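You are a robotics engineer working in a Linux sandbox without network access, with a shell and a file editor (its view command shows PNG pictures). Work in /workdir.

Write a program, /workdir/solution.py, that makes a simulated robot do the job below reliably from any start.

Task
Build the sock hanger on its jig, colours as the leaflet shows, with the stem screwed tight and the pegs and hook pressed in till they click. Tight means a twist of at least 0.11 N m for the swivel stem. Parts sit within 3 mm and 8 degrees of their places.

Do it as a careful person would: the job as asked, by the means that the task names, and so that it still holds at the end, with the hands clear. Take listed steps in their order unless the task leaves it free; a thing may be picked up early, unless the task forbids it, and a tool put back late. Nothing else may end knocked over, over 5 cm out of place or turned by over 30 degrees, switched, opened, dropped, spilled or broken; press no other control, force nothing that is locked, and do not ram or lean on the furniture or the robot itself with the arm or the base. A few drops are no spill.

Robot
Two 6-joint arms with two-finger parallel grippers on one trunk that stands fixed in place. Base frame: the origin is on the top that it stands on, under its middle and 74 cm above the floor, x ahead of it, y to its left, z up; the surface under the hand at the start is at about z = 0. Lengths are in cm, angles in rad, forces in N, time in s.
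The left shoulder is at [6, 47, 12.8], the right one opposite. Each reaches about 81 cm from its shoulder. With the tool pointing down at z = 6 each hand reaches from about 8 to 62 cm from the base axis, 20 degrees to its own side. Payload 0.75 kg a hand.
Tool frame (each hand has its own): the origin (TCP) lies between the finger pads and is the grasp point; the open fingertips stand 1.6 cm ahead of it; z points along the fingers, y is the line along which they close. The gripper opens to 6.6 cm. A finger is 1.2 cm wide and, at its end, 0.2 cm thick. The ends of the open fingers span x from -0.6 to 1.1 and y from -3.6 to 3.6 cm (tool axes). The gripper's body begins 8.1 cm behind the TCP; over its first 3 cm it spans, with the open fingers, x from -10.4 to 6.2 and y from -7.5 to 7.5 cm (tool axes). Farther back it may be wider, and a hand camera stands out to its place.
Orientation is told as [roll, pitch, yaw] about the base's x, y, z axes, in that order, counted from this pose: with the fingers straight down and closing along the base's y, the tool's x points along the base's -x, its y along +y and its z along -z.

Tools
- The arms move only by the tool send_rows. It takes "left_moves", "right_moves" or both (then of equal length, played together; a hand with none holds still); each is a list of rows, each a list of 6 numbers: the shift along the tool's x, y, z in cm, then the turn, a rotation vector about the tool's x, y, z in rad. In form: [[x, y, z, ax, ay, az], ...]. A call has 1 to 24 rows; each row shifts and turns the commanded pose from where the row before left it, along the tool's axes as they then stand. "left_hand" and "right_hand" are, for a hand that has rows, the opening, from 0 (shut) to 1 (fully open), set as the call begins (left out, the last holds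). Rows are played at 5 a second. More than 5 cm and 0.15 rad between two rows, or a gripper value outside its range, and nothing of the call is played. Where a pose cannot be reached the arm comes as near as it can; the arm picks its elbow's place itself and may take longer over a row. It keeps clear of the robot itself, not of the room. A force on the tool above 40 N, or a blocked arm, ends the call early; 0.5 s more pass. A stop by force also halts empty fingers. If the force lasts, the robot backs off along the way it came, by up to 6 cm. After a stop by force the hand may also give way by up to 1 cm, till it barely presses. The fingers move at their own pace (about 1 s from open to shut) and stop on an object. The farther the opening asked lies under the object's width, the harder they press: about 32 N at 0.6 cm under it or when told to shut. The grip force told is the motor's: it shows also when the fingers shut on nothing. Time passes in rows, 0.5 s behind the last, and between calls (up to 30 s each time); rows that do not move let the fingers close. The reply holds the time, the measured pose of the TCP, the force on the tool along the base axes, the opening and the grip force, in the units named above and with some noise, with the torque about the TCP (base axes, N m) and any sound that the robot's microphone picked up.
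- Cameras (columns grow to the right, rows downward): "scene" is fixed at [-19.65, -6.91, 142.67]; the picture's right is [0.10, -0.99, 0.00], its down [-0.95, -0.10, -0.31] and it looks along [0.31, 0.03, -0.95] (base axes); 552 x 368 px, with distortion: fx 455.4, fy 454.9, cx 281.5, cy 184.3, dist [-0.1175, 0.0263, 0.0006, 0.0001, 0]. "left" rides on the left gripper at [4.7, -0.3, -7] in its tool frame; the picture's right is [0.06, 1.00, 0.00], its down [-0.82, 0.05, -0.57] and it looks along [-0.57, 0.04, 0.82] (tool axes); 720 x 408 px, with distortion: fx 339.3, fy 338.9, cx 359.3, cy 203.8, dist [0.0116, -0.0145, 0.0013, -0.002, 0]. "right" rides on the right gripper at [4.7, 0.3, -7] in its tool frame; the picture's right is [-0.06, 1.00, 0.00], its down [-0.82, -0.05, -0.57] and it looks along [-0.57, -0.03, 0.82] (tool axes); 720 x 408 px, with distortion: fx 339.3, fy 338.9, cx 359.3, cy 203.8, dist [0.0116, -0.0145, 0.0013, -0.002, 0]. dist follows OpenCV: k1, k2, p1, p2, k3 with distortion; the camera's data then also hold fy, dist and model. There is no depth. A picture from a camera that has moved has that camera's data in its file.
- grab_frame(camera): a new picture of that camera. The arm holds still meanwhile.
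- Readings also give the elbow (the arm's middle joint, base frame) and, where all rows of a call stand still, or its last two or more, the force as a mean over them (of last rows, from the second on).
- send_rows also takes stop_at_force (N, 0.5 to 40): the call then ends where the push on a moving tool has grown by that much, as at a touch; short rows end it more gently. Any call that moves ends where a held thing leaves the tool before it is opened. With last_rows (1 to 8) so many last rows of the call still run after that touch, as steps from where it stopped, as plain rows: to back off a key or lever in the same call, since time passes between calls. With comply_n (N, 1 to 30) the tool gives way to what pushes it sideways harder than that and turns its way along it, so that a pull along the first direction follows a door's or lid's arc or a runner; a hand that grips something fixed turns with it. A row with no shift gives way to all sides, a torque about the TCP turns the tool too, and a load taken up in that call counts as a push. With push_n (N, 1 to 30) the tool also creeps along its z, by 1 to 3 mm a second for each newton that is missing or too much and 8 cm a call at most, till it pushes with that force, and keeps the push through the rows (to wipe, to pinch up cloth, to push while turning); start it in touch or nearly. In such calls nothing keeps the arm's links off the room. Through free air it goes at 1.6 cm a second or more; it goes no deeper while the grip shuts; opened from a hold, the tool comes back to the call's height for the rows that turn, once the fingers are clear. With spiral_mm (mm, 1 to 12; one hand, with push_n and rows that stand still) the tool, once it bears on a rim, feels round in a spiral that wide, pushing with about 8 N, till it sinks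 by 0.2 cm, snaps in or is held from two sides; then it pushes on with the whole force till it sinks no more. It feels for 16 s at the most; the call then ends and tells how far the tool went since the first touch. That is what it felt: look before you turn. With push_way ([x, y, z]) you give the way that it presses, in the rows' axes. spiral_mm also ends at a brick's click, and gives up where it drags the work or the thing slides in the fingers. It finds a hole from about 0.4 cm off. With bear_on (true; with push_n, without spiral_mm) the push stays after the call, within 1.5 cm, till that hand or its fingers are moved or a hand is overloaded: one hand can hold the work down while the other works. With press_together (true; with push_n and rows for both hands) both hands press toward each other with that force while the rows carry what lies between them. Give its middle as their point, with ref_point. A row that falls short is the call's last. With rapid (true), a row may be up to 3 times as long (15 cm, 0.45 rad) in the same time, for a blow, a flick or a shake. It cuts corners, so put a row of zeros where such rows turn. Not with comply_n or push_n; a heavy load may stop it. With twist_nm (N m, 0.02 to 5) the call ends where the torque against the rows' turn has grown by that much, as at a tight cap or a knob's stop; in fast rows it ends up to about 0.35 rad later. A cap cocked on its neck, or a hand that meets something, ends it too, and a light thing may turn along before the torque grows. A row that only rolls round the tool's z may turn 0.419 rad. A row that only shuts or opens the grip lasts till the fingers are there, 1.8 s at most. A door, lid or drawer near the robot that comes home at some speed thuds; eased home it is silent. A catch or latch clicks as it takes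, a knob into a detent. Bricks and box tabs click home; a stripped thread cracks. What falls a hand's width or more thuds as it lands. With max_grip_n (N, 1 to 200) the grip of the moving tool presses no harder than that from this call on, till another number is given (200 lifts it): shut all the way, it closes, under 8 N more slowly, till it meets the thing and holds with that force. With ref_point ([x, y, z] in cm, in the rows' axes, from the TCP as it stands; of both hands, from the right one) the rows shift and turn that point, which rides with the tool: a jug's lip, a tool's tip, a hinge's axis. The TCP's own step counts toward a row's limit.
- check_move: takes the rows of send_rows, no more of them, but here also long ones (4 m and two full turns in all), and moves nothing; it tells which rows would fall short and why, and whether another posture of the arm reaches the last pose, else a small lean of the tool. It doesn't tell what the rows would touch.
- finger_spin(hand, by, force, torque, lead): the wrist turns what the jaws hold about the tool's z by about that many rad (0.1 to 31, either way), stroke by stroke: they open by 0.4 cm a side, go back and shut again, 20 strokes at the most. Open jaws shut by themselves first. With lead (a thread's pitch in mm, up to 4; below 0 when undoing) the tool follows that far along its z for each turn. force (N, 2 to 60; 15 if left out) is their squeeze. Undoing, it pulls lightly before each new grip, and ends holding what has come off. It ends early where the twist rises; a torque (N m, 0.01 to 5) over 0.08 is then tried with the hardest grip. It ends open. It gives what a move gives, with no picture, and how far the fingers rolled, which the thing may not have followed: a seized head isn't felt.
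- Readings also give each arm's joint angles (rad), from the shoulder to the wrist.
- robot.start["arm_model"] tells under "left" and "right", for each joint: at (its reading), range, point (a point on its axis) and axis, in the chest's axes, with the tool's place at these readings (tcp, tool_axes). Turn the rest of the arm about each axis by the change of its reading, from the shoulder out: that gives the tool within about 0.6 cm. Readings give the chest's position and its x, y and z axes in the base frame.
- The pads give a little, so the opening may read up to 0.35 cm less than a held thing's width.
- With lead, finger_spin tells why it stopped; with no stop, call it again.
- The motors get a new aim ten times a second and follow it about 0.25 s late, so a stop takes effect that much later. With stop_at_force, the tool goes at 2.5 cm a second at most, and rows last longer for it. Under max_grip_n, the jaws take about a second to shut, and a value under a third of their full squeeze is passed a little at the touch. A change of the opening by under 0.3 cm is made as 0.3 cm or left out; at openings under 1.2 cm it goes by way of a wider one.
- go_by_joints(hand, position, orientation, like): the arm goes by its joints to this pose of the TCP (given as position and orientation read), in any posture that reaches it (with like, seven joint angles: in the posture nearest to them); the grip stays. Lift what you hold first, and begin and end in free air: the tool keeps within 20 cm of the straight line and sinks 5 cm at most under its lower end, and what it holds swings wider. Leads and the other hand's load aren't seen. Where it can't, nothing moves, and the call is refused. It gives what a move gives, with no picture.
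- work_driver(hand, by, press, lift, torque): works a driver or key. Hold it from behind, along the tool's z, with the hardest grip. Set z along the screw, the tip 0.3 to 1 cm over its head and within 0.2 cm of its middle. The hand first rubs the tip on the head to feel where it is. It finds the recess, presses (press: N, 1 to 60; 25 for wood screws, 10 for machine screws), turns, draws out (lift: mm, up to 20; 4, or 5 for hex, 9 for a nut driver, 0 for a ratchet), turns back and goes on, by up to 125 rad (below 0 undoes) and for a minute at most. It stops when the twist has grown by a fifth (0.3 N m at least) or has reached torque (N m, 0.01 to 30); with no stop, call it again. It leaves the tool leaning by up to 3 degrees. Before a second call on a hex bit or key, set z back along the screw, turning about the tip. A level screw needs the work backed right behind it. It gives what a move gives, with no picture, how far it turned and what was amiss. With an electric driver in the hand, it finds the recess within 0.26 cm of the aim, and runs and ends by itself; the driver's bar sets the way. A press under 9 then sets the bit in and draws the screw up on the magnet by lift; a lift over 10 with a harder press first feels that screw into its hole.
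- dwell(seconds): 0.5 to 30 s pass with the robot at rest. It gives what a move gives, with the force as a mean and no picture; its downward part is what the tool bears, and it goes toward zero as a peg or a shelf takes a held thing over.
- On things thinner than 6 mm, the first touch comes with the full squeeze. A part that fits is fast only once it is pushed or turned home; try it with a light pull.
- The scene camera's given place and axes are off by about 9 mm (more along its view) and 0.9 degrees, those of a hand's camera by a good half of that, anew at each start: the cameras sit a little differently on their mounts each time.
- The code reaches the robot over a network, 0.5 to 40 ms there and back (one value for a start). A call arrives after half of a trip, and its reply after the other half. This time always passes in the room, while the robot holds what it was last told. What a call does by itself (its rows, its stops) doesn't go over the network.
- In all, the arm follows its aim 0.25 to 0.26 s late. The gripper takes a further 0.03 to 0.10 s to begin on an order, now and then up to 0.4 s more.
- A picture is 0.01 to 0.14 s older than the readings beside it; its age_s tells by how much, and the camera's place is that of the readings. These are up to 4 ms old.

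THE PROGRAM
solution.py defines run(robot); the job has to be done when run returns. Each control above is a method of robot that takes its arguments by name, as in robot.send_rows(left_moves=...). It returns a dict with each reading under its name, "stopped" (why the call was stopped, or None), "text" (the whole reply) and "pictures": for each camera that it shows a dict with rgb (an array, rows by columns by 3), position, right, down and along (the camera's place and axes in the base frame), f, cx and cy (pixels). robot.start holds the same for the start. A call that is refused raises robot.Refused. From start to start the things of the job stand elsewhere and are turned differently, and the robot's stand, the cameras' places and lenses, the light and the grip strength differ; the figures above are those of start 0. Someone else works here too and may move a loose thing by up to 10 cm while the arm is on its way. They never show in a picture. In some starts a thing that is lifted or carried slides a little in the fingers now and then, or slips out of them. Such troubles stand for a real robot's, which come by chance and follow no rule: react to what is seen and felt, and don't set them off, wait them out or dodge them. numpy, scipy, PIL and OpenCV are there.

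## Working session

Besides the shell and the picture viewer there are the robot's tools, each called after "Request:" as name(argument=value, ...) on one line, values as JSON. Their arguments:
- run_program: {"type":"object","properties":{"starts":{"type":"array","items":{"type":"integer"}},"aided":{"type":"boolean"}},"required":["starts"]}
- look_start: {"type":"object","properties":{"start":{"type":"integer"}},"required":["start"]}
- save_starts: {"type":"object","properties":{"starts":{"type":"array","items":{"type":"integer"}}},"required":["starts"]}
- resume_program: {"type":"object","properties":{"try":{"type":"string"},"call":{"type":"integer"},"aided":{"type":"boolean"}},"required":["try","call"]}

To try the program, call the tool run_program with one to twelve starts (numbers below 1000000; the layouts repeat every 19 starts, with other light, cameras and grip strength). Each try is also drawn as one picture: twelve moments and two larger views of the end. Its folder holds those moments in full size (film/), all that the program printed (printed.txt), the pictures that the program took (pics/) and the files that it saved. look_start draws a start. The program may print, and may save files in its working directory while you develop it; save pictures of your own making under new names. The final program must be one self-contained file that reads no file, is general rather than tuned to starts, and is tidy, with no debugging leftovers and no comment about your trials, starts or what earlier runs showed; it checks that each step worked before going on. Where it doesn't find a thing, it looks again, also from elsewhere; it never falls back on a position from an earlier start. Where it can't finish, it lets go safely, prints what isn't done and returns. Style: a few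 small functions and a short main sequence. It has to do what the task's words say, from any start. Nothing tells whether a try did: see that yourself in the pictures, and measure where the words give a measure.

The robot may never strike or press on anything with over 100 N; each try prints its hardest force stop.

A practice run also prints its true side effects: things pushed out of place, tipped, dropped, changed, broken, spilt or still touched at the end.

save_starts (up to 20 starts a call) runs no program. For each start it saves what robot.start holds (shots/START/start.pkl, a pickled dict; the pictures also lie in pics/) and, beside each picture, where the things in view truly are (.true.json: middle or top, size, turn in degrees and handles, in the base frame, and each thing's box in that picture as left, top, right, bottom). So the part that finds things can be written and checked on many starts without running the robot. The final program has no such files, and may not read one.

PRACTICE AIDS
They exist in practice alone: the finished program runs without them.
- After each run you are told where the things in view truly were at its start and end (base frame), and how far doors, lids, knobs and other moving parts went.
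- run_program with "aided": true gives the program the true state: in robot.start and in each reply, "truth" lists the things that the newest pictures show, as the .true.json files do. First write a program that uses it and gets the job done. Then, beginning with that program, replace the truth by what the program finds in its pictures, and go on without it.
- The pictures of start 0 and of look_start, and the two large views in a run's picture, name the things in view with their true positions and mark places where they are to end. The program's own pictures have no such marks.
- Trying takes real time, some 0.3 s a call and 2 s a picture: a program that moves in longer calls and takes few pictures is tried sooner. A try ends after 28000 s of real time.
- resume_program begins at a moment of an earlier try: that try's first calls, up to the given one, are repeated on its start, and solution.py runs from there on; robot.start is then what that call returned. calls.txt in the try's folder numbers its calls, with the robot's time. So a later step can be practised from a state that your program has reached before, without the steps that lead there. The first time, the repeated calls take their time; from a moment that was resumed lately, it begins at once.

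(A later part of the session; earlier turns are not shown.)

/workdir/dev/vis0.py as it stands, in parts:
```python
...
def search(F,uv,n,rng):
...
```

Request:
run_program(starts=[119,120,121,122,123,124,125,126,127,128,129,130])

```text
start 119: the program ran to its end; ended at 1658 s after 905 calls; force stops 0; side effects: none; picture: runs/059_start119/film.png
truly, at the start (base frame, cm): hanging peg middle [27.1, 33.8, 0.9], turned -122.0 degrees; hanging peg middle [28.1, -40.9, 0.9], turned -28.0 degrees; hanging peg middle [22.1, 13.0, 0.8], turned 90.0 degrees; hanging peg middle [21.7, -41.3, 0.8], turned 70.0 degrees; hanging peg middle [44.2, -21.9, 0.8], turned -164.0 degrees; hanging peg middle [20.5, 30.8, 0.8], turned 47.0 degrees; hanging peg middle [15.3, -30.8, 0.8], turned 130.0 degrees; hanging peg middle [19.8, 35.9, 0.8], turned 29.0 degrees; hanging peg middle [16.9, 14.2, 0.8], turned 89.0 degrees; hanging peg middle [17.6, -22.8, 0.8], turned 138.0 degrees; hanging peg middle [51.1, 24.8, 0.8], turned 172.0 degrees; hanging peg middle [48.6, -36.0, 0.8], turned 70.0 degrees; swivel stem middle [41.4, 23.2, 10.5], turned -102.0 degrees; swivel hook middle [42.8, -32.0, 12.1], turned -90.0 degrees; hanger ring middle [36.0, -5.0, 8.9], turned -90.0 degrees; peg stand middle [34.5, -32.0, 4.3], turned -90.0 degrees
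truly, at the end (base frame, cm): hanging peg middle [36.1, -16.5, 6.0], turned 104.0 degrees; hanging peg middle [36.1, 6.5, 6.1], turned 175.0 degrees; hanging peg middle [47.5, -5.0, 6.1], turned 99.0 degrees; hanging peg middle [24.5, -4.9, 6.1], turned -17.0 degrees; hanging peg middle [27.9, 3.1, 6.1], turned -123.0 degrees; hanging peg middle [44.2, 3.1, 6.0], turned 105.0 degrees; hanging peg middle [44.1, -13.1, 6.1], turned -101.0 degrees; hanging peg middle [27.9, -13.1, 6.0], turned 80.0 degrees; hanging peg middle [40.4, -0.7, 6.1], turned 74.0 degrees; hanging peg middle [31.9, -0.7, 6.0], turned -81.0 degrees; hanging peg middle [31.8, -9.2, 6.0], turned 172.0 degrees; hanging peg middle [40.3, -9.2, 6.0], turned -78.0 degrees; swivel stem middle [36.0, -5.0, 11.9], turned -52.0 degrees; swivel hook middle [36.0, -5.0, 18.5], turned -115.0 degrees; peg stand middle [34.4, -32.0, 4.3], turned -90.0 degrees; peg stand middle [33.2, 24.9, 4.3], turned -102.0 degrees
The hanger is built.

start 120: the program ran to its end; ended at 1457 s after 774 calls; force stops 1, the hardest at 40 N; side effects: none; picture: runs/059_start120/film.png
truly, at the start (base frame, cm): hanging peg middle [31.4, 31.9, 1.0], turned -11.0 degrees; hanging peg middle [39.7, -17.2, 0.9], turned 138.0 degrees; hanging peg middle [21.7, 40.5, 0.8], turned 151.0 degrees; hanging peg middle [14.8, -32.9, 0.8], turned -45.0 degrees; hanging peg middle [34.9, -16.1, 0.8], turned -137.0 degrees; hanging peg middle [18.6, 14.3, 0.8], turned -126.0 degrees; hanging peg middle [13.3, -19.8, 0.8], turned 49.0 degrees; hanging peg middle [20.7, 12.9, 0.8], turned 57.0 degrees; hanging peg middle [15.9, 30.3, 0.8], turned -106.0 degrees; hanging peg middle [21.2, -18.5, 1.0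], turned -80.0 degrees; hanging peg middle [39.3, 35.3, 0.8], turned 3.0 degrees; hanging peg middle [47.2, -20.9, 0.8], turned 76.0 degrees; swivel stem middle [41.1, 25.3, 10.5], turned -81.0 degrees; swivel hook middle [39.3, -23.9, 12.1], turned -79.0 degrees; hanger ring middle [31.0, 0.0, 8.9], turned -90.0 degrees; peg stand middle [31.1, -25.5, 4.3], turned -79.0 degrees
truly, at the end (base frame, cm): hanging peg middle [31.0, 11.5, 6.0], turned 170.0 degrees; hanging peg middle [30.9, -11.4, 6.0], turned 170.0 degrees; hanging peg middle [42.4, 0.0, 6.1], turned 78.0 degrees; hanging peg middle [19.5, 0.1, 6.0], turned -13.0 degrees; hanging peg middle [39.1, -8.2, 6.0], turned 171.0 degrees; hanging peg middle [22.9, 8.2, 6.0], turned 162.0 degrees; hanging peg middle [39.2, 8.1, 6.0], turned -96.0 degrees; hanging peg middle [22.7, -8.0, 6.1], turned -116.0 degrees; hanging peg middle [26.8, -4.2, 6.0], turned 111.0 degrees; hanging peg middle [35.3, 4.2, 6.0], turned -78.0 degrees; hanging peg middle [26.7, 4.3, 6.1], turned 80.0 degrees; hanging peg middle [35.2, -4.2, 6.0], turned -165.0 degrees; swivel stem middle [31.0, 0.0, 11.9], turned -101.0 degrees; swivel hook middle [31.0, 0.0, 18.5], turned -114.0 degrees; peg stand middle [31.6, -28.6, 4.3], turned -74.0 degrees; peg stand middle [32.9, 24.0, 4.3], turned -81.0 degrees
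The hanger is built.

start 121: the program ran to its end; ended at 1529 s after 823 calls; force stops 0; side effects: none; picture: runs/059_start121/film.png
truly, at the start (base frame, cm): hanging peg middle [24.8, 35.8, 0.8], turned -138.0 degrees; hanging peg middle [39.8, -37.1, 0.8], turned -168.0 degrees; hanging peg middle [47.4, 4.0, 0.8], turned 78.0 degrees; hanging peg middle [29.9, -34.5, 0.9], turned 114.0 degrees; hanging peg middle [19.9, -40.9, 0.8], turned -86.0 degrees; hanging peg middle [16.0, 26.5, 0.8], turned 104.0 degrees; hanging peg middle [13.0, -30.5, 0.8], turned -145.0 degrees; hanging peg middle [22.5, 17.7, 0.8], turned 162.0 degrees; hanging peg middle [32.3, 40.0, 0.8], turned 111.0 degrees; hanging peg middle [12.7, -15.3, 0.8], turned -1.0 degrees; hanging peg middle [42.1, 18.8, 0.8], turned 49.0 degrees; hanging peg middle [32.0, -16.6, 1.4], turned 71.0 degrees; swivel stem middle [37.8, 27.0, 10.5], turned -90.0 degrees; swivel hook middle [42.2, -25.8, 12.1], turned -93.0 degrees; hanger ring middle [31.0, 0.0, 8.9], turned -90.0 degrees; peg stand middle [33.9, -25.3, 4.3], turned -93.0 degrees
truly, at the end (base frame, cm): hanging peg middle [42.5, 0.0, 6.1], turned 163.0 degrees; hanging peg middle [19.5, 0.0, 6.0], turned -78.0 degrees; hanging peg middle [31.0, -11.5, 6.0], turned 169.0 degrees; hanging peg middle [31.1, 11.5, 6.0], turned -129.0 degrees; hanging peg middle [22.9, 8.1, 6.0], turned -97.0 degrees; hanging peg middle [39.1, -8.1, 6.0], turned -168.0 degrees; hanging peg middle [39.1, 8.1, 6.0], turned -162.0 degrees; hanging peg middle [22.8, -8.2, 6.0], turned 80.0 degrees; hanging peg middle [26.8, 4.2, 6.0], turned 74.0 degrees; hanging peg middle [35.3, 4.2, 6.0], turned -75.0 degrees; hanging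 peg middle [26.8, -4.2, 6.0], turned 163.0 degrees; hanging peg middle [35.2, -4.3, 6.0], turned 167.0 degrees; swivel stem middle [31.0, 0.0, 11.9], turned -132.0 degrees; swivel hook middle [31.0, 0.0, 18.5], turned -111.0 degrees; peg stand middle [29.4, 27.1, 4.3], turned -90.0 degrees; peg stand middle [33.8, -25.4, 4.3], turned -93.0 degrees
The hanger is built.

start 122: the program ran to its end; ended at 1733 s after 917 calls; force stops 0; side effects: none; picture: runs/059_start122/film.png
truly, at the start (base frame, cm): hanging peg middle [26.9, 24.2, 1.0], turned 64.0 degrees; hanging peg middle [24.0, -14.6, 0.8], turned 0.0 degrees; hanging peg middle [49.6, 32.3, 0.8], turned 150.0 degrees; hanging peg middle [17.0, -15.7, 0.8], turned -112.0 degrees; hanging peg middle [54.1, -7.4, 1.0], turned 46.0 degrees; hanging peg middle [18.5, 38.4, 0.8], turned -109.0 degrees; hanging peg middle [50.7, -4.5, 0.9], turned -159.0 degrees; hanging peg middle [26.5, 39.4, 0.8], turned 0.0 degrees; hanging peg middle [19.1, 20.7, 0.8], turned -97.0 degrees; hanging peg middle [38.8, -34.5, 0.8], turned -125.0 degrees; hanging peg middle [21.2, 30.9, 0.8], turned 90.0 degrees; hanging peg middle [29.8, -11.7, 0.8], turned 5.0 degrees; swivel stem middle [42.8, 32.0, 10.5], turned -90.0 degrees; swivel hook middle [53.9, -16.5, 12.1], turned -85.0 degrees; hanger ring middle [36.0, 5.0, 8.9], turned -90.0 degrees; peg stand middle [45.6, -17.2, 4.3], turned -85.0 degrees
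truly, at the end (base frame, cm): hanging peg middle [47.5, 5.0, 6.0], turned 99.0 degrees; hanging peg middle [36.0, 16.5, 6.0], turned -145.0 degrees; hanging peg middle [35.9, -6.5, 6.1], turned 164.0 degrees; hanging peg middle [24.4, 5.0, 6.0], turned -80.0 degrees; hanging peg middle [44.1, -3.1, 6.0], turned 175.0 degrees; hanging peg middle [44.2, 13.1, 6.0], turned 83.0 degrees; hanging peg middle [27.8, 13.1, 6.0], turned -169.0 degrees; hanging peg middle [27.9, -3.1, 6.0], turned 83.0 degrees; hanging peg middle [31.7, 0.7, 6.0], turned 163.0 degrees; hanging peg middle [40.2, 9.2, 6.0], turned -169.0 degrees; hanging peg middle [40.4, 0.7, 6.1], turned 78.0 degrees; hanging peg middle [31.8, 9.2, 6.1], turned -75.0 degrees; swivel stem middle [35.9, 5.0, 11.9], turned -135.0 degrees; swivel hook middle [36.0, 5.0, 18.5], turned -23.0 degrees; peg stand middle [34.3, 32.0, 4.3], turned -90.0 degrees; peg stand middle [45.3, -20.6, 4.3], turned -81.0 degrees
The hanger is built.

start 123: the program ran to its end; ended at 1603 s after 858 calls; force stops 0; side effects: none; picture: runs/059_start123/film.png
truly, at the start (base frame, cm): hanging peg middle [35.9, 33.3, 0.9], turned 34.0 degrees; hanging peg middle [24.9, -44.9, 0.8], turned -49.0 degrees; hanging peg middle [38.0, 16.6, 1.0], turned 69.0 degrees; hanging peg middle [44.1, -46.2, 0.8], turned 41.0 degrees; hanging peg middle [39.6, -44.3, 0.8], turned -23.0 degrees; hanging peg middle [49.5, 22.6, 0.8], turned -72.0 degrees; hanging peg middle [50.8, -30.5, 0.8], turned 125.0 degrees; hanging peg middle [23.3, 13.2, 0.8], turned 123.0 degrees; hanging peg middle [20.7, 32.5, 0.8], turned 2.0 degrees; hanging peg middle [29.9, -46.6, 0.8], turned -34.0 degrees; hanging peg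 middle [42.0, 12.3, 0.8], turned -160.0 degrees; hanging peg middle [18.9, -34.1, 0.8], turned -36.0 degrees; swivel stem middle [41.3, 23.4, 10.5], turned -89.0 degrees; swivel hook middle [43.7, -36.4, 12.1], turned -95.0 degrees; peg stand middle [35.4, -35.7, 4.3], turned -95.0 degrees; peg stand middle [33.0, 23.3, 4.3], turned -89.0 degrees
truly, at the end (base frame, cm): hanging peg middle [24.5, -4.9, 6.0], turned 71.0 degrees; hanging peg middle [36.0, -16.4, 6.0], turned -170.0 degrees; hanging peg middle [47.5, -5.0, 6.1], turned 103.0 degrees; hanging peg middle [36.1, 6.5, 6.0], turned -161.0 degrees; hanging peg middle [44.2, -13.1, 6.0], turned -78.0 degrees; hanging peg middle [27.9, -13.1, 6.1], turned 72.0 degrees; hanging peg middle [44.2, 3.1, 6.0], turned -160.0 degrees; hanging peg middle [27.9, 3.2, 6.1], turned 73.0 degrees; hanging peg middle [31.8, -9.2, 6.1], turned 99.0 degrees; hanging peg middle [40.3, -9.2, 6.0], turned -111.0 degrees; hanging peg middle [31.8, -0.6, 6.1], turned 169.0 degrees; hanging peg middle [40.3, -0.7, 6.0], turned -105.0 degrees; swivel stem middle [36.0, -5.0, 11.9], turned -109.0 degrees; swivel hook middle [36.0, -5.0, 18.5], turned -112.0 degrees; peg stand middle [35.1, -32.8, 4.3], turned -101.0 degrees; peg stand middle [33.0, 23.3, 4.3], turned -89.0 degrees
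The hanger is built.

start 124: the program ran to its end; ended at 1533 s after 825 calls; force stops 0; side effects: none; picture: runs/059_start124/film.png
truly, at the start (base frame, cm): hanging peg middle [17.6, 36.4, 0.8], turned -159.0 degrees; hanging peg middle [10.6, -32.5, 0.8], turned 169.0 degrees; hanging peg middle [50.7, 18.2, 0.8], turned -34.0 degrees; hanging peg middle [48.8, -26.8, 0.8], turned 56.0 degrees; hanging peg middle [43.5, -31.8, 0.9], turned 24.0 degrees; hanging peg middle [49.5, 15.5, 0.8], turned 126.0 degrees; hanging peg middle [12.5, -22.8, 0.8], turned -166.0 degrees; hanging peg middle [10.5, 27.5, 0.8], turned 151.0 degrees; hanging peg middle [26.3, 18.1, 1.0], turned 132.0 degrees; hanging peg middle [11.8, -27.9, 0.8], turned -105.0 degrees; hanging peg middle [32.5, 39.0, 0.8], turned -164.0 degrees; hanging peg middle [38.0, -38.0, 0.9], turned -72.0 degrees; swivel hook middle [37.8, -27.0, 12.1], turned -90.0 degrees; hanger ring middle [31.0, 0.0, 8.9], turned -90.0 degrees; peg stand middle [29.5, -27.0, 4.3], turned -90.0 degrees; peg stand middle [34.7, 24.1, 4.3], turned -95.0 degrees
truly, at the end (base frame, cm): hanging peg middle [42.5, 0.0, 6.1], turned 166.0 degrees; hanging peg middle [31.1, 11.5, 6.1], turned -109.0 degrees; hanging peg middle [30.9, -11.4, 6.0], turned 168.0 degrees; hanging peg middle [19.6, 0.0, 6.0], turned -100.0 degrees; hanging peg middle [39.1, -8.1, 6.0], turned 155.0 degrees; hanging peg middle [22.8, -8.0, 6.1], turned 169.0 degrees; hanging peg middle [22.9, 8.2, 6.0], turned -71.0 degrees; hanging peg middle [39.2, 8.1, 6.1], turned 73.0 degrees; hanging peg middle [35.2, -4.3, 6.0], turned 72.0 degrees; hanging peg middle [26.8, 4.3, 6.0], turned -76.0 degrees; hanging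 peg middle [35.2, 4.2, 6.0], turned 160.0 degrees; hanging peg middle [26.7, -4.2, 6.1], turned -78.0 degrees; swivel stem middle [31.0, 0.0, 11.9], turned -126.0 degrees; swivel hook middle [31.0, 0.0, 18.5], turned -113.0 degrees; peg stand middle [29.8, -27.0, 4.3], turned -90.0 degrees; peg stand middle [34.4, 24.1, 4.3], turned -95.0 degrees
The hanger is built.

start 125: the program ran to its end; ended at 2540 s after 1533 calls; force stops 0; side effects: none; picture: runs/059_start125/film.png
truly, at the start (base frame, cm): hanging peg middle [16.3, 17.1, 0.8], turned -93.0 degrees; hanging peg middle [35.4, -12.4, 0.9], turned 97.0 degrees; hanging peg middle [29.0, 41.5, 0.8], turned -179.0 degrees; hanging peg middle [47.4, -29.1, 0.9], turned 120.0 degrees; hanging peg middle [45.0, -13.0, 0.8], turned -40.0 degrees; hanging peg middle [39.2, 20.6, 0.8], turned -45.0 degrees; hanging peg middle [39.8, -34.0, 0.8], turned -90.0 degrees; hanging peg middle [51.3, 33.3, 0.8], turned 132.0 degrees; hanging peg middle [27.4, -30.3, 0.9], turned -69.0 degrees; hanging peg middle [20.3, 40.8, 0.8], turned 56.0 degrees; hanging peg middle [49.2, -24.3, 0.9], turned 124.0 degrees; swivel stem middle [39.5, 32.2, 10.5], turned -94.0 degrees; swivel hook middle [42.8, -22.0, 12.1], turned -90.0 degrees; hanger ring middle [36.0, 5.0, 8.9], turned -90.0 degrees; peg stand middle [34.5, -22.0, 4.3], turned -90.0 degrees; peg stand middle [31.2, 32.8, 4.3], turned -94.0 degrees
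truly, at the end (base frame, cm): hanging peg middle [36.1, 16.4, 6.0], turned 169.0 degrees; hanging peg middle [35.9, -6.5, 6.0], turned 170.0 degrees; hanging peg middle [24.5, 5.1, 6.0], turned 171.0 degrees; hanging peg middle [47.5, 4.8, 6.1], turned -159.0 degrees; hanging peg middle [28.0, 13.2, 6.0], turned -80.0 degrees; hanging peg middle [44.1, -3.0, 6.1], turned 163.0 degrees; hanging peg middle [44.2, 13.1, 6.0], turned -102.0 degrees; hanging peg middle [27.9, -3.1, 6.0], turned 73.0 degrees; hanging peg middle [31.7, 0.8, 6.1], turned 73.0 degrees; hanging peg middle [31.8, 9.2, 6.0], turned -171.0 degrees; hanging peg middle [40.2, 0.7, 6.0], turned 80.0 degrees; hanging peg middle [40.3, 9.1, 6.0], turned 170.0 degrees; swivel stem middle [36.0, 5.0, 11.9], turned -165.0 degrees; swivel hook middle [38.6, 13.0, 5.2], turned 52.0 degrees; peg stand middle [32.6, 36.0, 4.3], turned -99.0 degrees; peg stand middle [34.0, -25.6, 4.3], turned -84.0 degrees
Trouble: the fingers missed the blue hook
Trouble: the part cannot be reached
Trouble: the part was not found
Trouble: the part cannot be reached
Trouble: the part cannot be reached
Trouble: the part cannot be reached
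Trouble: the part cannot be reached
Trouble: the part cannot be reached
Not done (given up after 8 tries): blue hook

start 126: the program ran to its end; ended at 2033 s after 1026 calls; force stops 0; side effects: none; picture: runs/059_start126/film.png
truly, at the start (base frame, cm): hanging peg middle [30.0, 33.2, 0.8], turned 8.0 degrees; hanging peg middle [32.5, -39.2, 1.0], turned 57.0 degrees; hanging peg middle [47.1, 16.7, 0.8], turned 15.0 degrees; hanging peg middle [32.6, -21.7, 0.8], turned 23.0 degrees; hanging peg middle [50.5, -29.2, 0.8], turned -105.0 degrees; hanging peg middle [53.3, 12.2, 0.8], turned -66.0 degrees; hanging peg middle [43.8, -22.7, 0.8], turned -58.0 degrees; hanging peg middle [35.0, 18.7, 0.8], turned 176.0 degrees; hanging peg middle [54.3, 20.9, 0.8], turned -117.0 degrees; hanging peg middle [16.5, -29.2, 0.8], turned 115.0 degrees; hanging peg middle [55.3, 28.7, 0.8], turned 64.0 degrees; hanging peg middle [40.7, -40.4, 0.8], turned -9.0 degrees; swivel stem middle [49.6, 24.5, 10.5], turned -96.0 degrees; swivel hook middle [42.8, -32.0, 12.1], turned -90.0 degrees; hanger ring middle [36.0, -5.0, 8.9], turned -90.0 degrees; peg stand middle [34.5, -32.0, 4.3], turned -90.0 degrees
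truly, at the end (base frame, cm): hanging peg middle [36.0, 6.4, 6.0], turned 170.0 degrees; hanging peg middle [24.5, -5.0, 6.0], turned -161.0 degrees; hanging peg middle [47.5, -5.0, 6.1], turned 165.0 degrees; hanging peg middle [35.9, -16.4, 6.0], turned -170.0 degrees; hanging peg middle [28.0, 3.1, 6.1], turned -148.0 degrees; hanging peg middle [44.1, 3.1, 6.0], turned 168.0 degrees; hanging peg middle [27.9, -13.1, 6.0], turned -79.0 degrees; hanging peg middle [44.1, -13.2, 6.0], turned 96.0 degrees; hanging peg middle [40.2, -9.3, 6.0], turned 167.0 degrees; hanging peg middle [40.3, -0.8, 6.0], turned -78.0 degrees; hanging peg middle [31.8, -0.8, 6.0], turned 173.0 degrees; hanging peg middle [31.8, -9.3, 6.0], turned -79.0 degrees; swivel stem middle [36.0, -5.0, 11.9], turned -144.0 degrees; swivel hook middle [36.0, -5.0, 18.5], turned -113.0 degrees; peg stand middle [34.4, -32.1, 4.3], turned -90.0 degrees; peg stand middle [37.7, 26.9, 4.3], turned -96.0 degrees
The hanger is built.

start 127: the program ran to its end; ended at 1620 s after 858 calls; force stops 0; side effects: none; picture: runs/059_start127/film.png
truly, at the start (base frame, cm): hanging peg middle [20.0, 26.0, 0.8], turned -97.0 degrees; hanging peg middle [20.1, -6.9, 0.8], turned 62.0 degrees; hanging peg middle [28.1, 40.6, 0.8], turned 10.0 degrees; hanging peg middle [18.4, -19.5, 0.8], turned 82.0 degrees; hanging peg middle [20.2, -24.0, 0.8], turned 72.0 degrees; hanging peg middle [50.3, 27.4, 0.8], turned -113.0 degrees; hanging peg middle [47.3, -10.0, 0.8], turned 106.0 degrees; hanging peg middle [23.7, 43.1, 0.8], turned -15.0 degrees; hanging peg middle [47.2, 37.2, 0.8], turned 134.0 degrees; hanging peg middle [47.8, -33.8, 0.8], turned 44.0 degrees;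 hanging peg middle [19.1, 32.8, 0.8], turned -15.0 degrees; hanging peg middle [52.2, -18.8, 0.8], turned 92.0 degrees; swivel hook middle [44.2, -27.7, 12.1], turned -105.0 degrees; hanger ring middle [36.0, 5.0, 8.9], turned -90.0 degrees; peg stand middle [36.1, -25.6, 4.3], turned -105.0 degrees; peg stand middle [34.5, 32.0, 4.3], turned -90.0 degrees
truly, at the end (base frame, cm): hanging peg middle [24.5, 5.0, 6.0], turned 148.0 degrees; hanging peg middle [47.5, 4.9, 6.1], turned -170.0 degrees; hanging peg middle [36.1, -6.5, 6.1], turned 157.0 degrees; hanging peg middle [36.1, 16.5, 6.0], turned -111.0 degrees; hanging peg middle [44.2, -3.1, 6.1], turned -169.0 degrees; hanging peg middle [44.2, 13.1, 6.0], turned -160.0 degrees; hanging peg middle [27.9, 13.1, 6.0], turned -80.0 degrees; hanging peg middle [28.0, -3.1, 6.0], turned 78.0 degrees; hanging peg middle [31.7, 0.7, 6.1], turned 79.0 degrees; hanging peg middle [40.3, 0.7, 6.0], turned 101.0 degrees; hanging peg middle [31.9, 9.2, 6.0], turned 81.0 degrees; hanging peg middle [40.3, 9.2, 6.0], turned -165.0 degrees; swivel stem middle [36.0, 5.0, 11.9], turned -59.0 degrees; swivel hook middle [36.0, 5.0, 18.5], turned -113.0 degrees; peg stand middle [34.3, 32.0, 4.3], turned -90.0 degrees; peg stand middle [35.9, -25.5, 4.3], turned -105.0 degrees
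The hanger is built.

start 128: the program ran to its end; ended at 1829 s after 957 calls; force stops 0; side effects: none; picture: runs/059_start128/film.png
truly, at the start (base frame, cm): hanging peg middle [36.9, 22.2, 0.9], turned -1.0 degrees; hanging peg middle [39.1, -33.8, 0.8], turned -65.0 degrees; hanging peg middle [52.1, 22.7, 0.8], turned 2.0 degrees; hanging peg middle [44.0, -11.1, 0.8], turned -5.0 degrees; hanging peg middle [18.5, -17.9, 0.8], turned 95.0 degrees; hanging peg middle [17.9, 35.8, 0.8], turned 116.0 degrees; hanging peg middle [50.7, -22.3, 0.8], turned -84.0 degrees; hanging peg middle [48.1, 32.7, 0.8], turned -82.0 degrees; hanging peg middle [43.2, 41.2, 0.8], turned -39.0 degrees; hanging peg middle [13.7, -15.1, 0.9], turned -145.0 degrees; hanging peg middle [17.4, 22.1, 0.8], turned -135.0 degrees; hanging peg middle [17.7, -27.8, 0.8], turned 47.0 degrees; swivel stem middle [42.8, 32.0, 10.5], turned -90.0 degrees; swivel hook middle [39.9, -20.7, 12.1], turned -88.0 degrees; hanger ring middle [36.0, 5.0, 8.9], turned -90.0 degrees; peg stand middle [31.6, -21.0, 4.3], turned -88.0 degrees
truly, at the end (base frame, cm): hanging peg middle [24.4, 4.9, 6.0], turned 169.0 degrees; hanging peg middle [47.5, 4.9, 6.1], turned -98.0 degrees; hanging peg middle [35.9, 16.4, 6.0], turned -161.0 degrees; hanging peg middle [36.0, -6.5, 6.0], turned 156.0 degrees; hanging peg middle [27.9, -3.2, 6.0], turned -79.0 degrees; hanging peg middle [27.8, 13.1, 6.0], turned 79.0 degrees; hanging peg middle [44.1, 13.1, 6.0], turned -98.0 degrees; hanging peg middle [44.1, -3.1, 6.1], turned 169.0 degrees; hanging peg middle [31.7, 9.2, 6.0], turned 168.0 degrees; hanging peg middle [40.4, 0.7, 6.1], turned -79.0 degrees; hanging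 peg middle [40.2, 9.2, 6.1], turned 168.0 degrees; hanging peg middle [31.7, 0.7, 6.0], turned -74.0 degrees; swivel stem middle [35.9, 4.9, 11.9], turned -137.0 degrees; swivel hook middle [35.9, 4.9, 18.5], turned -114.0 degrees; peg stand middle [34.5, 32.0, 4.3], turned -90.0 degrees; peg stand middle [31.3, -20.5, 4.3], turned -86.0 degrees
Trouble: the blue hook is not where it was
The hanger is built.

start 129: the program ran to its end; ended at 1549 s after 810 calls; force stops 0; side effects: none; picture: runs/059_start129/film.png
truly, at the start (base frame, cm): hanging peg middle [55.8, 21.9, 0.8], turned -106.0 degrees; hanging peg middle [42.6, -20.0, 0.8], turned 54.0 degrees; hanging peg middle [17.7, 29.7, 0.8], turned 113.0 degrees; hanging peg middle [20.5, -28.4, 0.8], turned 109.0 degrees; hanging peg middle [18.5, -39.4, 0.8], turned -80.0 degrees; hanging peg middle [22.6, 12.6, 0.8], turned 135.0 degrees; hanging peg middle [35.3, -40.5, 0.8], turned 33.0 degrees; hanging peg middle [51.4, 32.3, 0.8], turned 118.0 degrees; hanging peg middle [44.9, 30.1, 1.0], turned 155.0 degrees; hanging peg middle [17.5, -20.8, 0.8], turned -55.0 degrees; hanging peg middle [18.1, 13.3, 0.8], turned -104.0 degrees; hanging peg middle [38.6, -41.9, 0.8], turned 18.0 degrees; swivel stem middle [49.8, 23.9, 10.5], turned -73.0 degrees; swivel hook middle [42.8, -32.0, 12.1], turned -90.0 degrees; hanger ring middle [36.0, -5.0, 8.9], turned -90.0 degrees; peg stand middle [34.5, -32.0, 4.3], turned -90.0 degrees
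truly, at the end (base frame, cm): hanging peg middle [36.0, 6.4, 6.1], turned -169.0 degrees; hanging peg middle [24.5, -5.0, 6.0], turned -163.0 degrees; hanging peg middle [47.5, -4.8, 6.1], turned 172.0 degrees; hanging peg middle [36.0, -16.4, 6.0], turned 173.0 degrees; hanging peg middle [44.2, 2.9, 6.1], turned -159.0 degrees; hanging peg middle [28.0, -13.2, 6.0], turned 100.0 degrees; hanging peg middle [27.9, 3.1, 6.0], turned -80.0 degrees; hanging peg middle [44.2, -13.2, 6.1], turned 96.0 degrees; hanging peg middle [40.3, -9.3, 6.0], turned 79.0 degrees; hanging peg middle [40.3, -0.8, 6.0], turned -75.0 degrees; hanging peg middle [31.8, -0.7, 6.0], turned 171.0 degrees; hanging peg middle [31.8, -9.2, 6.0], turned 165.0 degrees; swivel stem middle [36.0, -5.0, 11.9], turned -89.0 degrees; swivel hook middle [36.0, -5.0, 18.5], turned -116.0 degrees; peg stand middle [34.4, -32.0, 4.3], turned -90.0 degrees; peg stand middle [41.9, 21.5, 4.3], turned -73.0 degrees
The hanger is built.

start 130: the program ran to its end; ended at 1891 s after 1061 calls; force stops 0; side effects: none; picture: runs/059_start130/film.png
truly, at the start (base frame, cm): hanging peg middle [38.2, 44.4, 0.9], turned -167.0 degrees; hanging peg middle [31.8, 23.4, 0.8], turned -14.0 degrees; hanging peg middle [37.5, -11.4, 0.8], turned 143.0 degrees; hanging peg middle [21.1, -24.2, 0.8], turned -94.0 degrees; hanging peg middle [53.3, 31.9, 0.8], turned -147.0 degrees; hanging peg middle [25.8, 34.5, 0.9], turned -4.0 degrees; hanging peg middle [31.8, 47.7, 0.8], turned 105.0 degrees; hanging peg middle [19.5, -30.6, 0.8], turned -4.0 degrees; hanging peg middle [27.7, 45.0, 0.8], turned 9.0 degrees; hanging peg middle [26.4, -30.9, 0.8], turned 151.0 degrees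; swivel stem middle [48.0, 34.2, 10.5], turned -102.0 degrees; swivel hook middle [52.6, -25.7, 12.1], turned -98.0 degrees; hanger ring middle [36.0, 5.0, 8.9], turned -90.0 degrees; peg stand middle [44.3, -24.6, 4.3], turned -98.0 degrees; peg stand middle [39.8, 35.8, 4.3], turned -102.0 degrees
truly, at the end (base frame, cm): hanging peg middle [35.9, -6.4, 6.0], turned 168.0 degrees; hanging peg middle [24.5, 5.1, 6.0], turned -79.0 degrees; hanging peg middle [47.5, 5.0, 6.0], turned 168.0 degrees; hanging peg middle [36.0, 16.5, 6.0], turned -107.0 degrees; hanging peg middle [44.1, 13.2, 6.1], turned -110.0 degrees; hanging peg middle [27.7, -3.1, 6.0], turned 71.0 degrees; hanging peg middle [44.1, -3.0, 6.1], turned -22.0 degrees; hanging peg middle [27.8, 13.2, 6.1], turned 77.0 degrees; hanging peg middle [31.7, 0.8, 6.0], turned 72.0 degrees; hanging peg middle [31.8, 9.3, 6.0], turned -74.0 degrees; hanging peg middle [40.2, 0.8, 6.1], turned 79.0 degrees; hanging peg middle [40.2, 9.2, 6.0], turned -161.0 degrees; swivel stem middle [36.0, 5.0, 11.9], turned -131.0 degrees; swivel hook middle [36.0, 5.0, 18.5], turned -116.0 degrees; peg stand middle [39.5, 33.2, 4.3], turned -94.0 degrees; peg stand middle [40.6, -24.6, 4.3], turned -97.0 degrees
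Trouble: the part was not found
The hanger is built.
```

```bash
cd /workdir; md5sum solution.py; ls runs/059_start125 runs/059_start125/film; ls runs/059_start125/pics | wc -l; head -5 runs/059_start125/calls.txt | cut -c1-300; cat dev/shim.py
```

```text
f0333b124754b7914daa6110ebf39fec  solution.py
runs/059_start125:
calls.txt
film
film.png
pics
printed.txt
solution.py

runs/059_start125/film:
00_0s.png
01_57s.png
02_116s.png
03_240s.png
04_375s.png
05_599s.png
06_832s.png
07_1029s.png
08_1269s.png
09_1737s.png
10_2139s.png
11_2540s.png
784
1 0.8 s go_by_joints
2 4.0 s send_rows
3 4.0 s grab_frame
4 4.7 s go_by_joints
5 7.1 s send_rows


# ======== dev shim
import pickle as _pk, time as _tm, traceback as _tb
np.set_printoptions(linewidth=220, suppress=True, precision=2)
_F = open('log.txt', 'w', buffering=1); _D = dict(views=[], calls=0, depth=0, bench=None, truth=[], events=[], last={})
def _log(*a): print(' ' * _D['depth'] + ' '.join(str(x) for x in a), file=_F)
def _fmt(x):
    if isinstance(x, Move): return 'Move(%s room %.2f score %.2f w%s to %s z%s q%s %s)' % (x.arm.side, x.room, x.score, x.width, at(x.poses[-1]), x.poses[-1][:3, 2], x.q, _fmt(x.part))
    if isinstance(x, Thing): return '%s@%s%s' % (x, at(x.pose), x.pose[:3, 2])
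    if isinstance(x, Arm): return x.side
    if isinstance(x, Bench): return ''
    if isinstance(x, Seat): return '%s %s(%.1f,%.1f)' % (x.colour, x.kind.name, x.x, x.y)
    if isinstance(x, Kind): return x.name
    if isinstance(x, View): return 'view%d' % x.n
    if isinstance(x, (tuple, list)): return '[' + ' '.join(_fmt(y) for y in x[:5]) + ']'
    if isinstance(x, np.ndarray) and x.size > 8: return 'arr'
    return str(x)
def _W():
    b = _D['bench']; r = [t for t in _D['ring0']]
    return b.ring @ inv(shift(r[0], r[1], 0)) if r and b.ring is not None else np.eye(4)
def _err(t):
    mid = {'peg': -3.1, 'stem': -.6, 'hook': 3.2, 'stand': -3.1}.get(t.kind.name)
    T = [x for x in _D['truth'] if x['name'].endswith(t.kind.name)]
    if mid is None or not T: return ''
    c = at(inv(_W()) @ t.pose @ shift(0, 0, mid)); x = min(T, key=lambda x: norm(x['centre'] - c))
    return 'TRUE-EST %s tilt %s/%.0f' % (x['centre'] - c, x['tilt'], np.degrees(np.arccos(t.pose[2, 2].clip(-1, 1)))) if norm(x['centre'] - c) < 8 else 'TRUE?'
def _state():
    b = _D['bench']; f = lambda t: (t.kind.name, t.colour, t.pose.copy())
    return dict(loose=[f(t) for t in b.loose], placed=[(k.x, k.y, *f(t)) for k, t in b.placed.items()], ring=b.ring, unseen=bool(b.unseen),
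                arms={a.side: dict(q=a.q, aim=a.aim, sag=a.sag, width=a.width, errors=a.errors, table_tone=a.table_tone, mount=a.mount, hold=a.hold, load=a.load and f(a.load)) for a in b.arms})
def _wrap(owner, name, after=None):
    f = getattr(owner, name) if owner else globals()[name]
    def g(*a, **k):
        _log('>', name, *[_fmt(x) for x in a], 'call', _D['calls'], 'ev', len(_D['events'])); _D['depth'] += 1; t = _tm.process_time()
        _D['events'].append(dict(name=name, call=_D['calls'], view=len(_D['views']), state=_state(), args=[_fmt(x) for x in a]))
        try: r = f(*a, **k)
        except Exception as e:
            _D['depth'] -= 1; _log('!!', name, repr(e)[:200]); raise
        _D['depth'] -= 1; x = after(r, *a) if after else ''
        if r is not None or x: _log('<', name, '' if r is None else _fmt(r), x or '', 'cpu %.1f' % (_tm.process_time() - t))
        return r
    setattr(owner, name, g) if owner else globals().__setitem__(name, g)
def _list(r, b, *a): return ''.join('\n' + ' ' * 12 + _fmt(t) for t in b.loose)
for _n in 'calibrate read_leaflet mount fetch take lay_down push come_near set_in leave press_peg stand_up press_hook tighten_stem stroke clear_hands'.split(): _wrap(None, _n)
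_wrap(None, 'plan_pick', lambda r, *a: _err(r[1].part)); _wrap(Bench, 'survey', _list); _wrap(Bench, 'find_things'); _wrap(Bench, 'check', lambda r, b, v: str([len(b.all(PEG, c)) for c in ('red', 'white', 'yellow')]))
_wrap(None, 'watch', lambda r, b, a, *v: '%s hold %s %s %s' % (_fmt(a.load), at(a.hold), a.hold[:3, 2], _err(a.load))); _wrap(Arm, 'press')
_wrap(None, 'inspect', lambda r, b, s: _fmt(b.placed[s]) + ' ' + _err(b.placed[s]) if s in b.placed else 'EMPTY'); _wrap(None, 'plan_lift', lambda r, b, a: str(at(r.poses[-1]) - at(r.poses[0])) if r else 'NONE')
_m = Thing.match
def _match(self, views, poses=None):
    r = _m(self, views, poses)
    if poses is None and _D['events'][-1]['name'] in ('watch', 'inspect'): _log('match', self, '%.2f seen %.2f' % r)
    return r
Thing.match = _match
_pic = Bench.picture
def _picture(self, arm):
    v = _pic(self, arm); v.n = len(_D['views']); _log('pic', v.n, arm.side, 'call', _D['calls'], at(v.pose))
    _D['views'].append(dict(v.__dict__, rgb=cv2.imencode('.jpg', v.rgb, [1, 97, cv2.IMWRITE_JPEG_SAMPLING_FACTOR, cv2.IMWRITE_JPEG_SAMPLING_FACTOR_444])[1], clear=None, maps={}, arm=arm.side, width=arm.width, truth=_D['truth'], call=_D['calls'])); return v
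Bench.picture = _picture
_sl = Arm.slide
def _slide(self, goal, *a, **k):
    try: return _sl(self, goal, *a, **k)
    finally: _log('   miss', at(self.tool()) - at(goal))
Arm.slide = _slide
class _Robot:
    def __init__(s, r): s.r, s.start, s.Refused = r, r.start, r.Refused
    def seen(s, r):
        _D['calls'] += 1
        if r.get('pictures') and 'truth' in r:
            _D['truth'] = r['truth']
            for t in r['truth']:
                if t['name'] == 'hanger ring' and not _D['ring0']: _D['ring0'] = t['centre']
        return r
    def go_by_joints(s, **k):
        r = s.seen(s.r.go_by_joints(**k)); _log(' .', _D['calls'], 'go_by_joints'); return r
    def grab_frame(s, **k): return s.seen(s.r.grab_frame(**k))
    def send_rows(s, **k):
        r = s.seen(s.r.send_rows(**k)); side = 'left' if 'left_moves' in k else 'right'; a = _D['bench'].arms[side == 'right']; a.read(r)
        _log(' .', _D['calls'], r['time_s'], side[0], len(k[side + '_moves']), at(a.tool()), 'F', r[side + '_wrist_force'], 'Tz', r[side + '_ft_torque'][2], 'w', r[side + '_width'], r[side + '_grasp_force'], 'q', a.q[3:], ('HEARD %s' % r['heard']) if r.get('heard') else '', ('STOP ' + r['stopped']) if r['stopped'] else '')
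        odd = [l for l in r['text'].split('\n') if l.strip() and not l.startswith(('time_s', 'left_', 'right_', 'left joints', 'right joints', 'chest', 'heard', 'stops so', 'stopped'))]
        if odd: _log('TEXT', odd)
        return r
_init = Bench.__init__
def _binit(self, robot):
    _D['bench'] = self; _D['ring0'] = []; _init(self, robot)
    if globals().get('_SETUP'): _SETUP(self)
Bench.__init__ = _binit
_run = run
def run(robot):
    t = _tm.time()
    try: _run(_Robot(robot))
    except Exception: _log(_tb.format_exc()); print(_tb.format_exc()[-700:])
    finally:
        _pk.dump(dict(views=_D['views'], events=_D['events'], state=_state(), W=_W()), open('dump.pkl', 'wb'))
        print('calls', _D['calls'], 'pics', len(_D['views']), 'real %.0f cpu %.0f' % (_tm.time() - t, _tm.process_time()))
```

View /workdir/runs/059_start125/film.png

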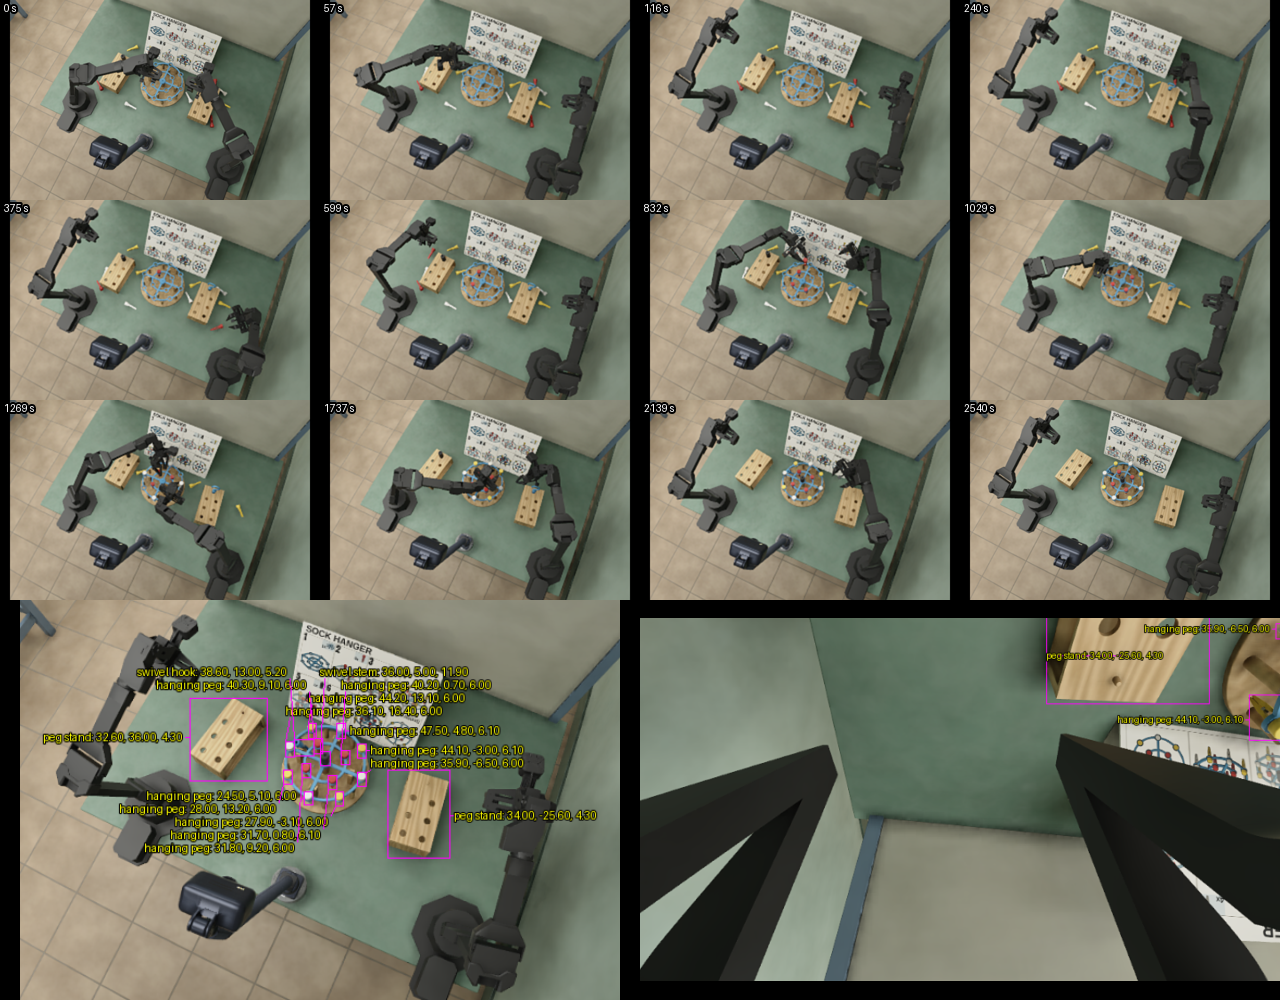

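```bash
cd /workdir; awk '$2>1735 && $2<1880' runs/059_start125/calls.txt | tr '\n' ';' | sed 's/send_rows/m/g; s/ s / /g'; echo; ls runs/059_start125/pics | grep png | sed -n '225,275p' | tr '\n' ' '; cat runs/059_start125/pics/$(ls runs/059_start125/pics | grep json | sed -n 230p)
```

```text
955 1736.7 m;956 1741.7 m;957 1744.2 m;958 1745.8 m;959 1747.1 m;960 1748.3 m;961 1751.9 m;962 1752.8 m;963 1753.7 m;964 1754.7 m;965 1755.6 m;966 1756.5 m;967 1757.5 m;968 1758.8 m;969 1760.2 m;970 1761.3 m;971 1762.4 m;972 1763.3 m;973 1764.3 m;974 1765.2 m;975 1766.2 m;976 1767.1 m;977 1768.0 m;978 1769.0 m;979 1770.3 m;980 1771.6 m;981 1772.6 m;982 1773.5 m;983 1774.5 m;984 1775.4 m;985 1776.3 m;986 1777.2 m;987 1778.2 m;988 1779.5 m;989 1781.3 m;990 1784.9 m;991 1786.8 m;992 1786.8 grab_frame;993 1787.9 m;994 1790.2 m;995 1791.9 m;996 1793.5 m;997 1795.0 m;998 1796.4 m;999 1799.2 m;1000 1801.1 m;1001 1802.6 m;1002 1805.2 m;1003 1810.7 m;1004 1810.7 grab_frame;1005 1815.1 m;1006 1816.5 m;1007 1816.5 grab_frame;1008 1818.0 m;1009 1819.5 m;1010 1821.0 m;1011 1821.0 grab_frame;1012 1822.3 m;1013 1823.4 m;1014 1825.4 m;1015 1830.5 m;1016 1833.3 m;1017 1835.0 m;1018 1836.6 m;1019 1841.5 m;1020 1842.7 m;1021 1843.8 m;1022 1844.9 m;1023 1845.9 m;1024 1847.0 m;1025 1849.0 m;1026 1854.4 m;1027 1858.5 m;1028 1859.9 m;1029 1861.0 m;1030 1866.5 m;1031 1871.1 m;1032 1872.2 m;1033 1873.3 m;1034 1874.5 m;1035 1875.4 m;1036 1876.9 m;
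1530_right.png 1532_right.png 1534_right.png 1536_right.png 1538_right.png 153_right.png 1540_right.png 1542_right.png 1544_right.png 1546_left.png 1549_right.png 1554_left.png 1557_right.png 155_right.png 1560_left.png 1562_left.png 1565_left.png 1567_left.png 1569_left.png 1571_left.png 1573_left.png 1575_left.png 1577_left.png 157_right.png 1580_right.png 1582_right.png 1584_right.png 1586_right.png 1588_right.png 1590_right.png 1592_right.png 1594_right.png 1596_right.png 1598_left.png 159_right.png 1601_right.png 162_right.png 164_right.png 166_right.png 169_right.png 171_right.png 192_right.png 207_left.png 209_left.png 213_left.png 232_right.png 251_right.png 267_left.png 271_left.png 276_left.png 292_left.png {"position": [27.61, -6.09, 30.88], "right": [-0.553, -0.7939, 0.2531], "down": [-0.8328, 0.5365, -0.1366], "along": [-0.0273, -0.2864, -0.9578], "f": 339.3, "cx": 359.3, "cy": 203.8, "fy": 338.9, "dist": [0.0116, -0.0145, 0.0013, -0.002, 0], "model": "radial", "age_s": 0.034}
```

```bash
cd /workdir; ls runs/059_start125/pics | grep png | sort -n | awk -F_ '$1>930 && $1<1120' | tr '\n' ' '; grep -c grab runs/059_start125/calls.txt; awk '$1>985 && $1<1075 && /grab/' runs/059_start125/calls.txt | tr '\n' ';'; cat dev/mkprobe.py; cat dev/lib.py
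```

```text
935_left.png 946_left.png 948_left.png 950_left.png 952_left.png 954_left.png 956_left.png 959_left.png 961_left.png 963_left.png 966_right.png 968_right.png 970_right.png 972_right.png 974_right.png 976_right.png 978_right.png 980_right.png 982_right.png 984_left.png 987_right.png 990_left.png 1004_right.png 1006_right.png 1013_right.png 1056_left.png 1068_right.png 1071_right.png 1075_right.png 389
992 1786.8 s grab_frame;1004 1810.7 s grab_frame;1007 1816.5 s grab_frame;1011 1821.0 s grab_frame;1064 1949.9 s grab_frame;1068 1959.5 s grab_frame;1070 1962.2 s grab_frame;# mkprobe.py RUN ev body.py : solution.py = source + state at that event + probe(bench, robot)
exec(open('/workdir/dev/lib.py').read())
D_=Dump(sys.argv[1]);st=D_.ev[int(sys.argv[2])]['state']
open('/workdir/solution.py','w').write(src+open('/workdir/dev/shim.py').read()+'''
_ST=_pk.loads(%r)
_K={k.name:k for k in (PEG,STEM,HOOK,STAND,LEAFLET)}
def _run(robot):
    T=lambda x:Thing(_K[x[0]],x[1],x[2].copy())
    b=Bench.__new__(Bench);b.robot=robot;b.arms=[];b.move=None;b.failed=[];b.dragged={};b.begun=None;b.unseen=[];_D['bench']=b;_D['ring0']=[]
    b.fixed=[Thing(FOOT, None, shift(6, 47, 0)), Thing(FOOT, None, shift(6, -47, 0)),Thing(MAST, None, shift(-2, 0, 0)),Thing(JIG,None,_ST['ring'])]
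    b.ring=_ST['ring'];b.loose=[T(x) for x in _ST['loose']];b.placed={Seat(_K[x[2]],x[3],x[0],x[1]):T(x[2:]) for x in _ST['placed']}
    for side in ('left','right'):
        a=Arm.__new__(Arm);a.robot=robot;a.side=side;a.sign=1 if side=='left' else -1;a.shoulder=np.array(%r[side]);a.clicked=False
        a.__dict__.update(_ST['arms'][side]);a.load=a.load and T(a.load);a.read(robot.start);b.arms.append(a)
    probe(b,robot)
'''%(pickle.dumps(st),{a.side:a.shoulder.tolist() for a in D_.b.arms})+open(sys.argv[3]).read())
import glob,pickle,time,sys,json
src=''.join(open(f).read() for f in sorted(glob.glob('/workdir/src/[a-y]_*.py')))
open('/workdir/tmp/full.py','w').write(src)
exec(compile(src,'/workdir/tmp/full.py','exec'))
np.set_printoptions(linewidth=200,suppress=True,precision=2)
class Rb: pass
def stub(s=0):
    r=Rb();r.start=pickle.load(open(f'/workdir/shots/{s}/start.pkl','rb'));return r
def tile(ims,cols,name='a'):
    ims=list(ims)
    while len(ims)%cols: ims.append(ims[0]*0)
    cv2.imwrite(f'/workdir/tmp/{name}.png',np.vstack([np.hstack(ims[k:k+cols]) for k in range(0,len(ims),cols)]))
def load(run,name='views.pkl',remask=True):
    d=pickle.load(open(sorted(glob.glob(f'/workdir/runs/{run}/{name}'))[-1],'rb'));r=stub(0);arms={}
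    for side,a in d['arms'].items():
        arms[side]=Arm(r,side);arms[side].__dict__.update(a)
    V=[]
    for x in d['views']:
        v=View.__new__(View);v.__dict__.update(x);v.arm=A=arms[x['arm']];V.append(v);A.q=v.q
        if remask:
            v.clear=np.pad(np.ones(np.subtract(v.size[::-1], 6), np.uint8), 3)
            for p in A.fingers(): v.hide(p)
    return V,arms,d
def truth(s):
    T={}
    for f in glob.glob(f'/workdir/shots/{s%19}/pics/*.true.json'):
        for t in json.load(open(f))['things']: T[(t['name'],tuple(t['centre']))]=t
    return list(T.values())
PAL=dict(blue=(255,120,0),red=(0,0,255),yellow=(0,255,255),white=(255,255,255),wood=(30,90,130),black=(160,0,160))
def draw(v,things,scale=1):
    im=v.rgb[...,::-1].copy();im=cv2.resize(im,None,fx=scale,fy=scale,interpolation=cv2.INTER_AREA if scale<1 else cv2.INTER_CUBIC)
    for t in things:
        for p in t.kind.pieces: cv2.polylines(im,[(((hull(v.project(carry(t.pose,p)))+.5)*scale-.5).clip(-3000,3000)*8).astype(np.int32)],True,(255,0,255),1,cv2.LINE_AA,3)
    return im
def scatter(x,y,g=None,title='',size=(300,250)):
    im=np.full((size[1],size[0],3),255,np.uint8);a,b=np.abs(x).max()*1.05+1e-9,np.abs(y).max()*1.05+1e-9
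    cv2.line(im,(0,size[1]//2),(size[0],size[1]//2),(200,)*3);cv2.line(im,(size[0]//2,0),(size[0]//2,size[1]),(200,)*3);cv2.rectangle(im,(0,0),(size[0]-1,size[1]-1),(0,0,0))
    C=np.random.default_rng(0).integers(0,220,(500,3))
    for k,(u,v) in enumerate(zip(x,y)): cv2.circle(im,(int((u/a+1)/2*size[0]),int((1-v/b)/2*size[1])),2,C[0 if g is None else int(g[k])].tolist(),-1)
    cv2.putText(im,'%s x%.3g y%.3g'%(title,a,b),(3,12),0,.42,(0,0,0));return im
KINDS={k.name:k for k in (PEG,STEM,HOOK,STAND,LEAFLET)}
class Dump:
    def __init__(s,run):
        s.d=d=pickle.load(open(glob.glob(f'/workdir/runs/{run}/dump.pkl')[0],'rb'));s.b=s.bench(d['state']);s.W=d['W'];s.ev=d['events']
    def bench(s,st):
        if isinstance(st,int): st=s.ev[st]['state']
        b=Bench(stub(0));T=lambda x:Thing(KINDS[x[0]],x[1],x[2].copy())
        b.ring=st['ring'];b.loose=[T(x) for x in st['loose']];b.unseen=UNSEEN if st['unseen'] else []
        b.placed={Seat(KINDS[x[2]],x[3],x[0],x[1]):T(x[2:]) for x in st['placed']}
        if b.ring is not None: b.fixed.append(Thing(JIG,None,b.ring))
        for a in b.arms:
            a.__dict__.update(st['arms'][a.side]);a.load=a.load and T(a.load)
        return b
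    def view(s,n):
        x=s.d['views'][n];v=View.__new__(View);v.__dict__.update(x);v.rgb=cv2.imdecode(x['rgb'],1);v.arm=s.b.arms[x['arm']=='right'];v.maps={};v.n=n;a=v.arm;q,w=a.q,a.width;a.q,a.width=v.q,x['width'];v.fingers=a.fingers()+a.fingers(KNUCKLE_CORNERS);a.q,a.width=q,w;v.uncover();return v
    def true(s,v,name):
        return [carry(s.W,np.array([t['centre']]))[0] for t in v.truth if t['name'].endswith(name)]
def crop(v,p,im,size=(300,300),scale=1):
    c=v.project(np.array([p]))[0];M=np.array([[scale,0,size[0]/2-scale*c[0]],[0,scale,size[1]/2-scale*c[1]]]);return cv2.warpAffine(im,M,size,flags=cv2.INTER_CUBIC)
```

```bash
cd /workdir; python - <<'E'
import cv2,glob,numpy as np,re
fs=sorted(glob.glob('runs/059_start125/pics/*.png'),key=lambda f:int(re.search(r'(\d+)_\w+\.png',f)[1]))
fs=[f for f in fs if not f.split('/')[-1].startswith('000')]
calls=[l.split() for l in open('runs/059_start125/calls.txt') if 'grab' in l]
print(len(fs),len(calls))
pairs=list(zip(calls,fs))
sel=[(c,f) for c,f in pairs if 985<int(c[0])<1072]
print([(c[0],f.split('/')[-1]) for c,f in sel])
ims=[]
for c,f in sel[:6]:
    im=cv2.imread(f);cv2.putText(im,c[0]+' '+f.split('/')[-1],(5,20),0,.7,(0,255,255),2);ims.append(im)
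cv2.imwrite('tmp/a.png',np.vstack([np.hstack(ims[k:k+2]) for k in (0,2,4)]))
E
```

```text
389 389
[('992', '1056_left.png'), ('1004', '1068_right.png'), ('1007', '1071_right.png'), ('1011', '1075_right.png'), ('1064', '1130_left.png'), ('1068', '1134_right.png'), ('1070', '1136_right.png')]
```

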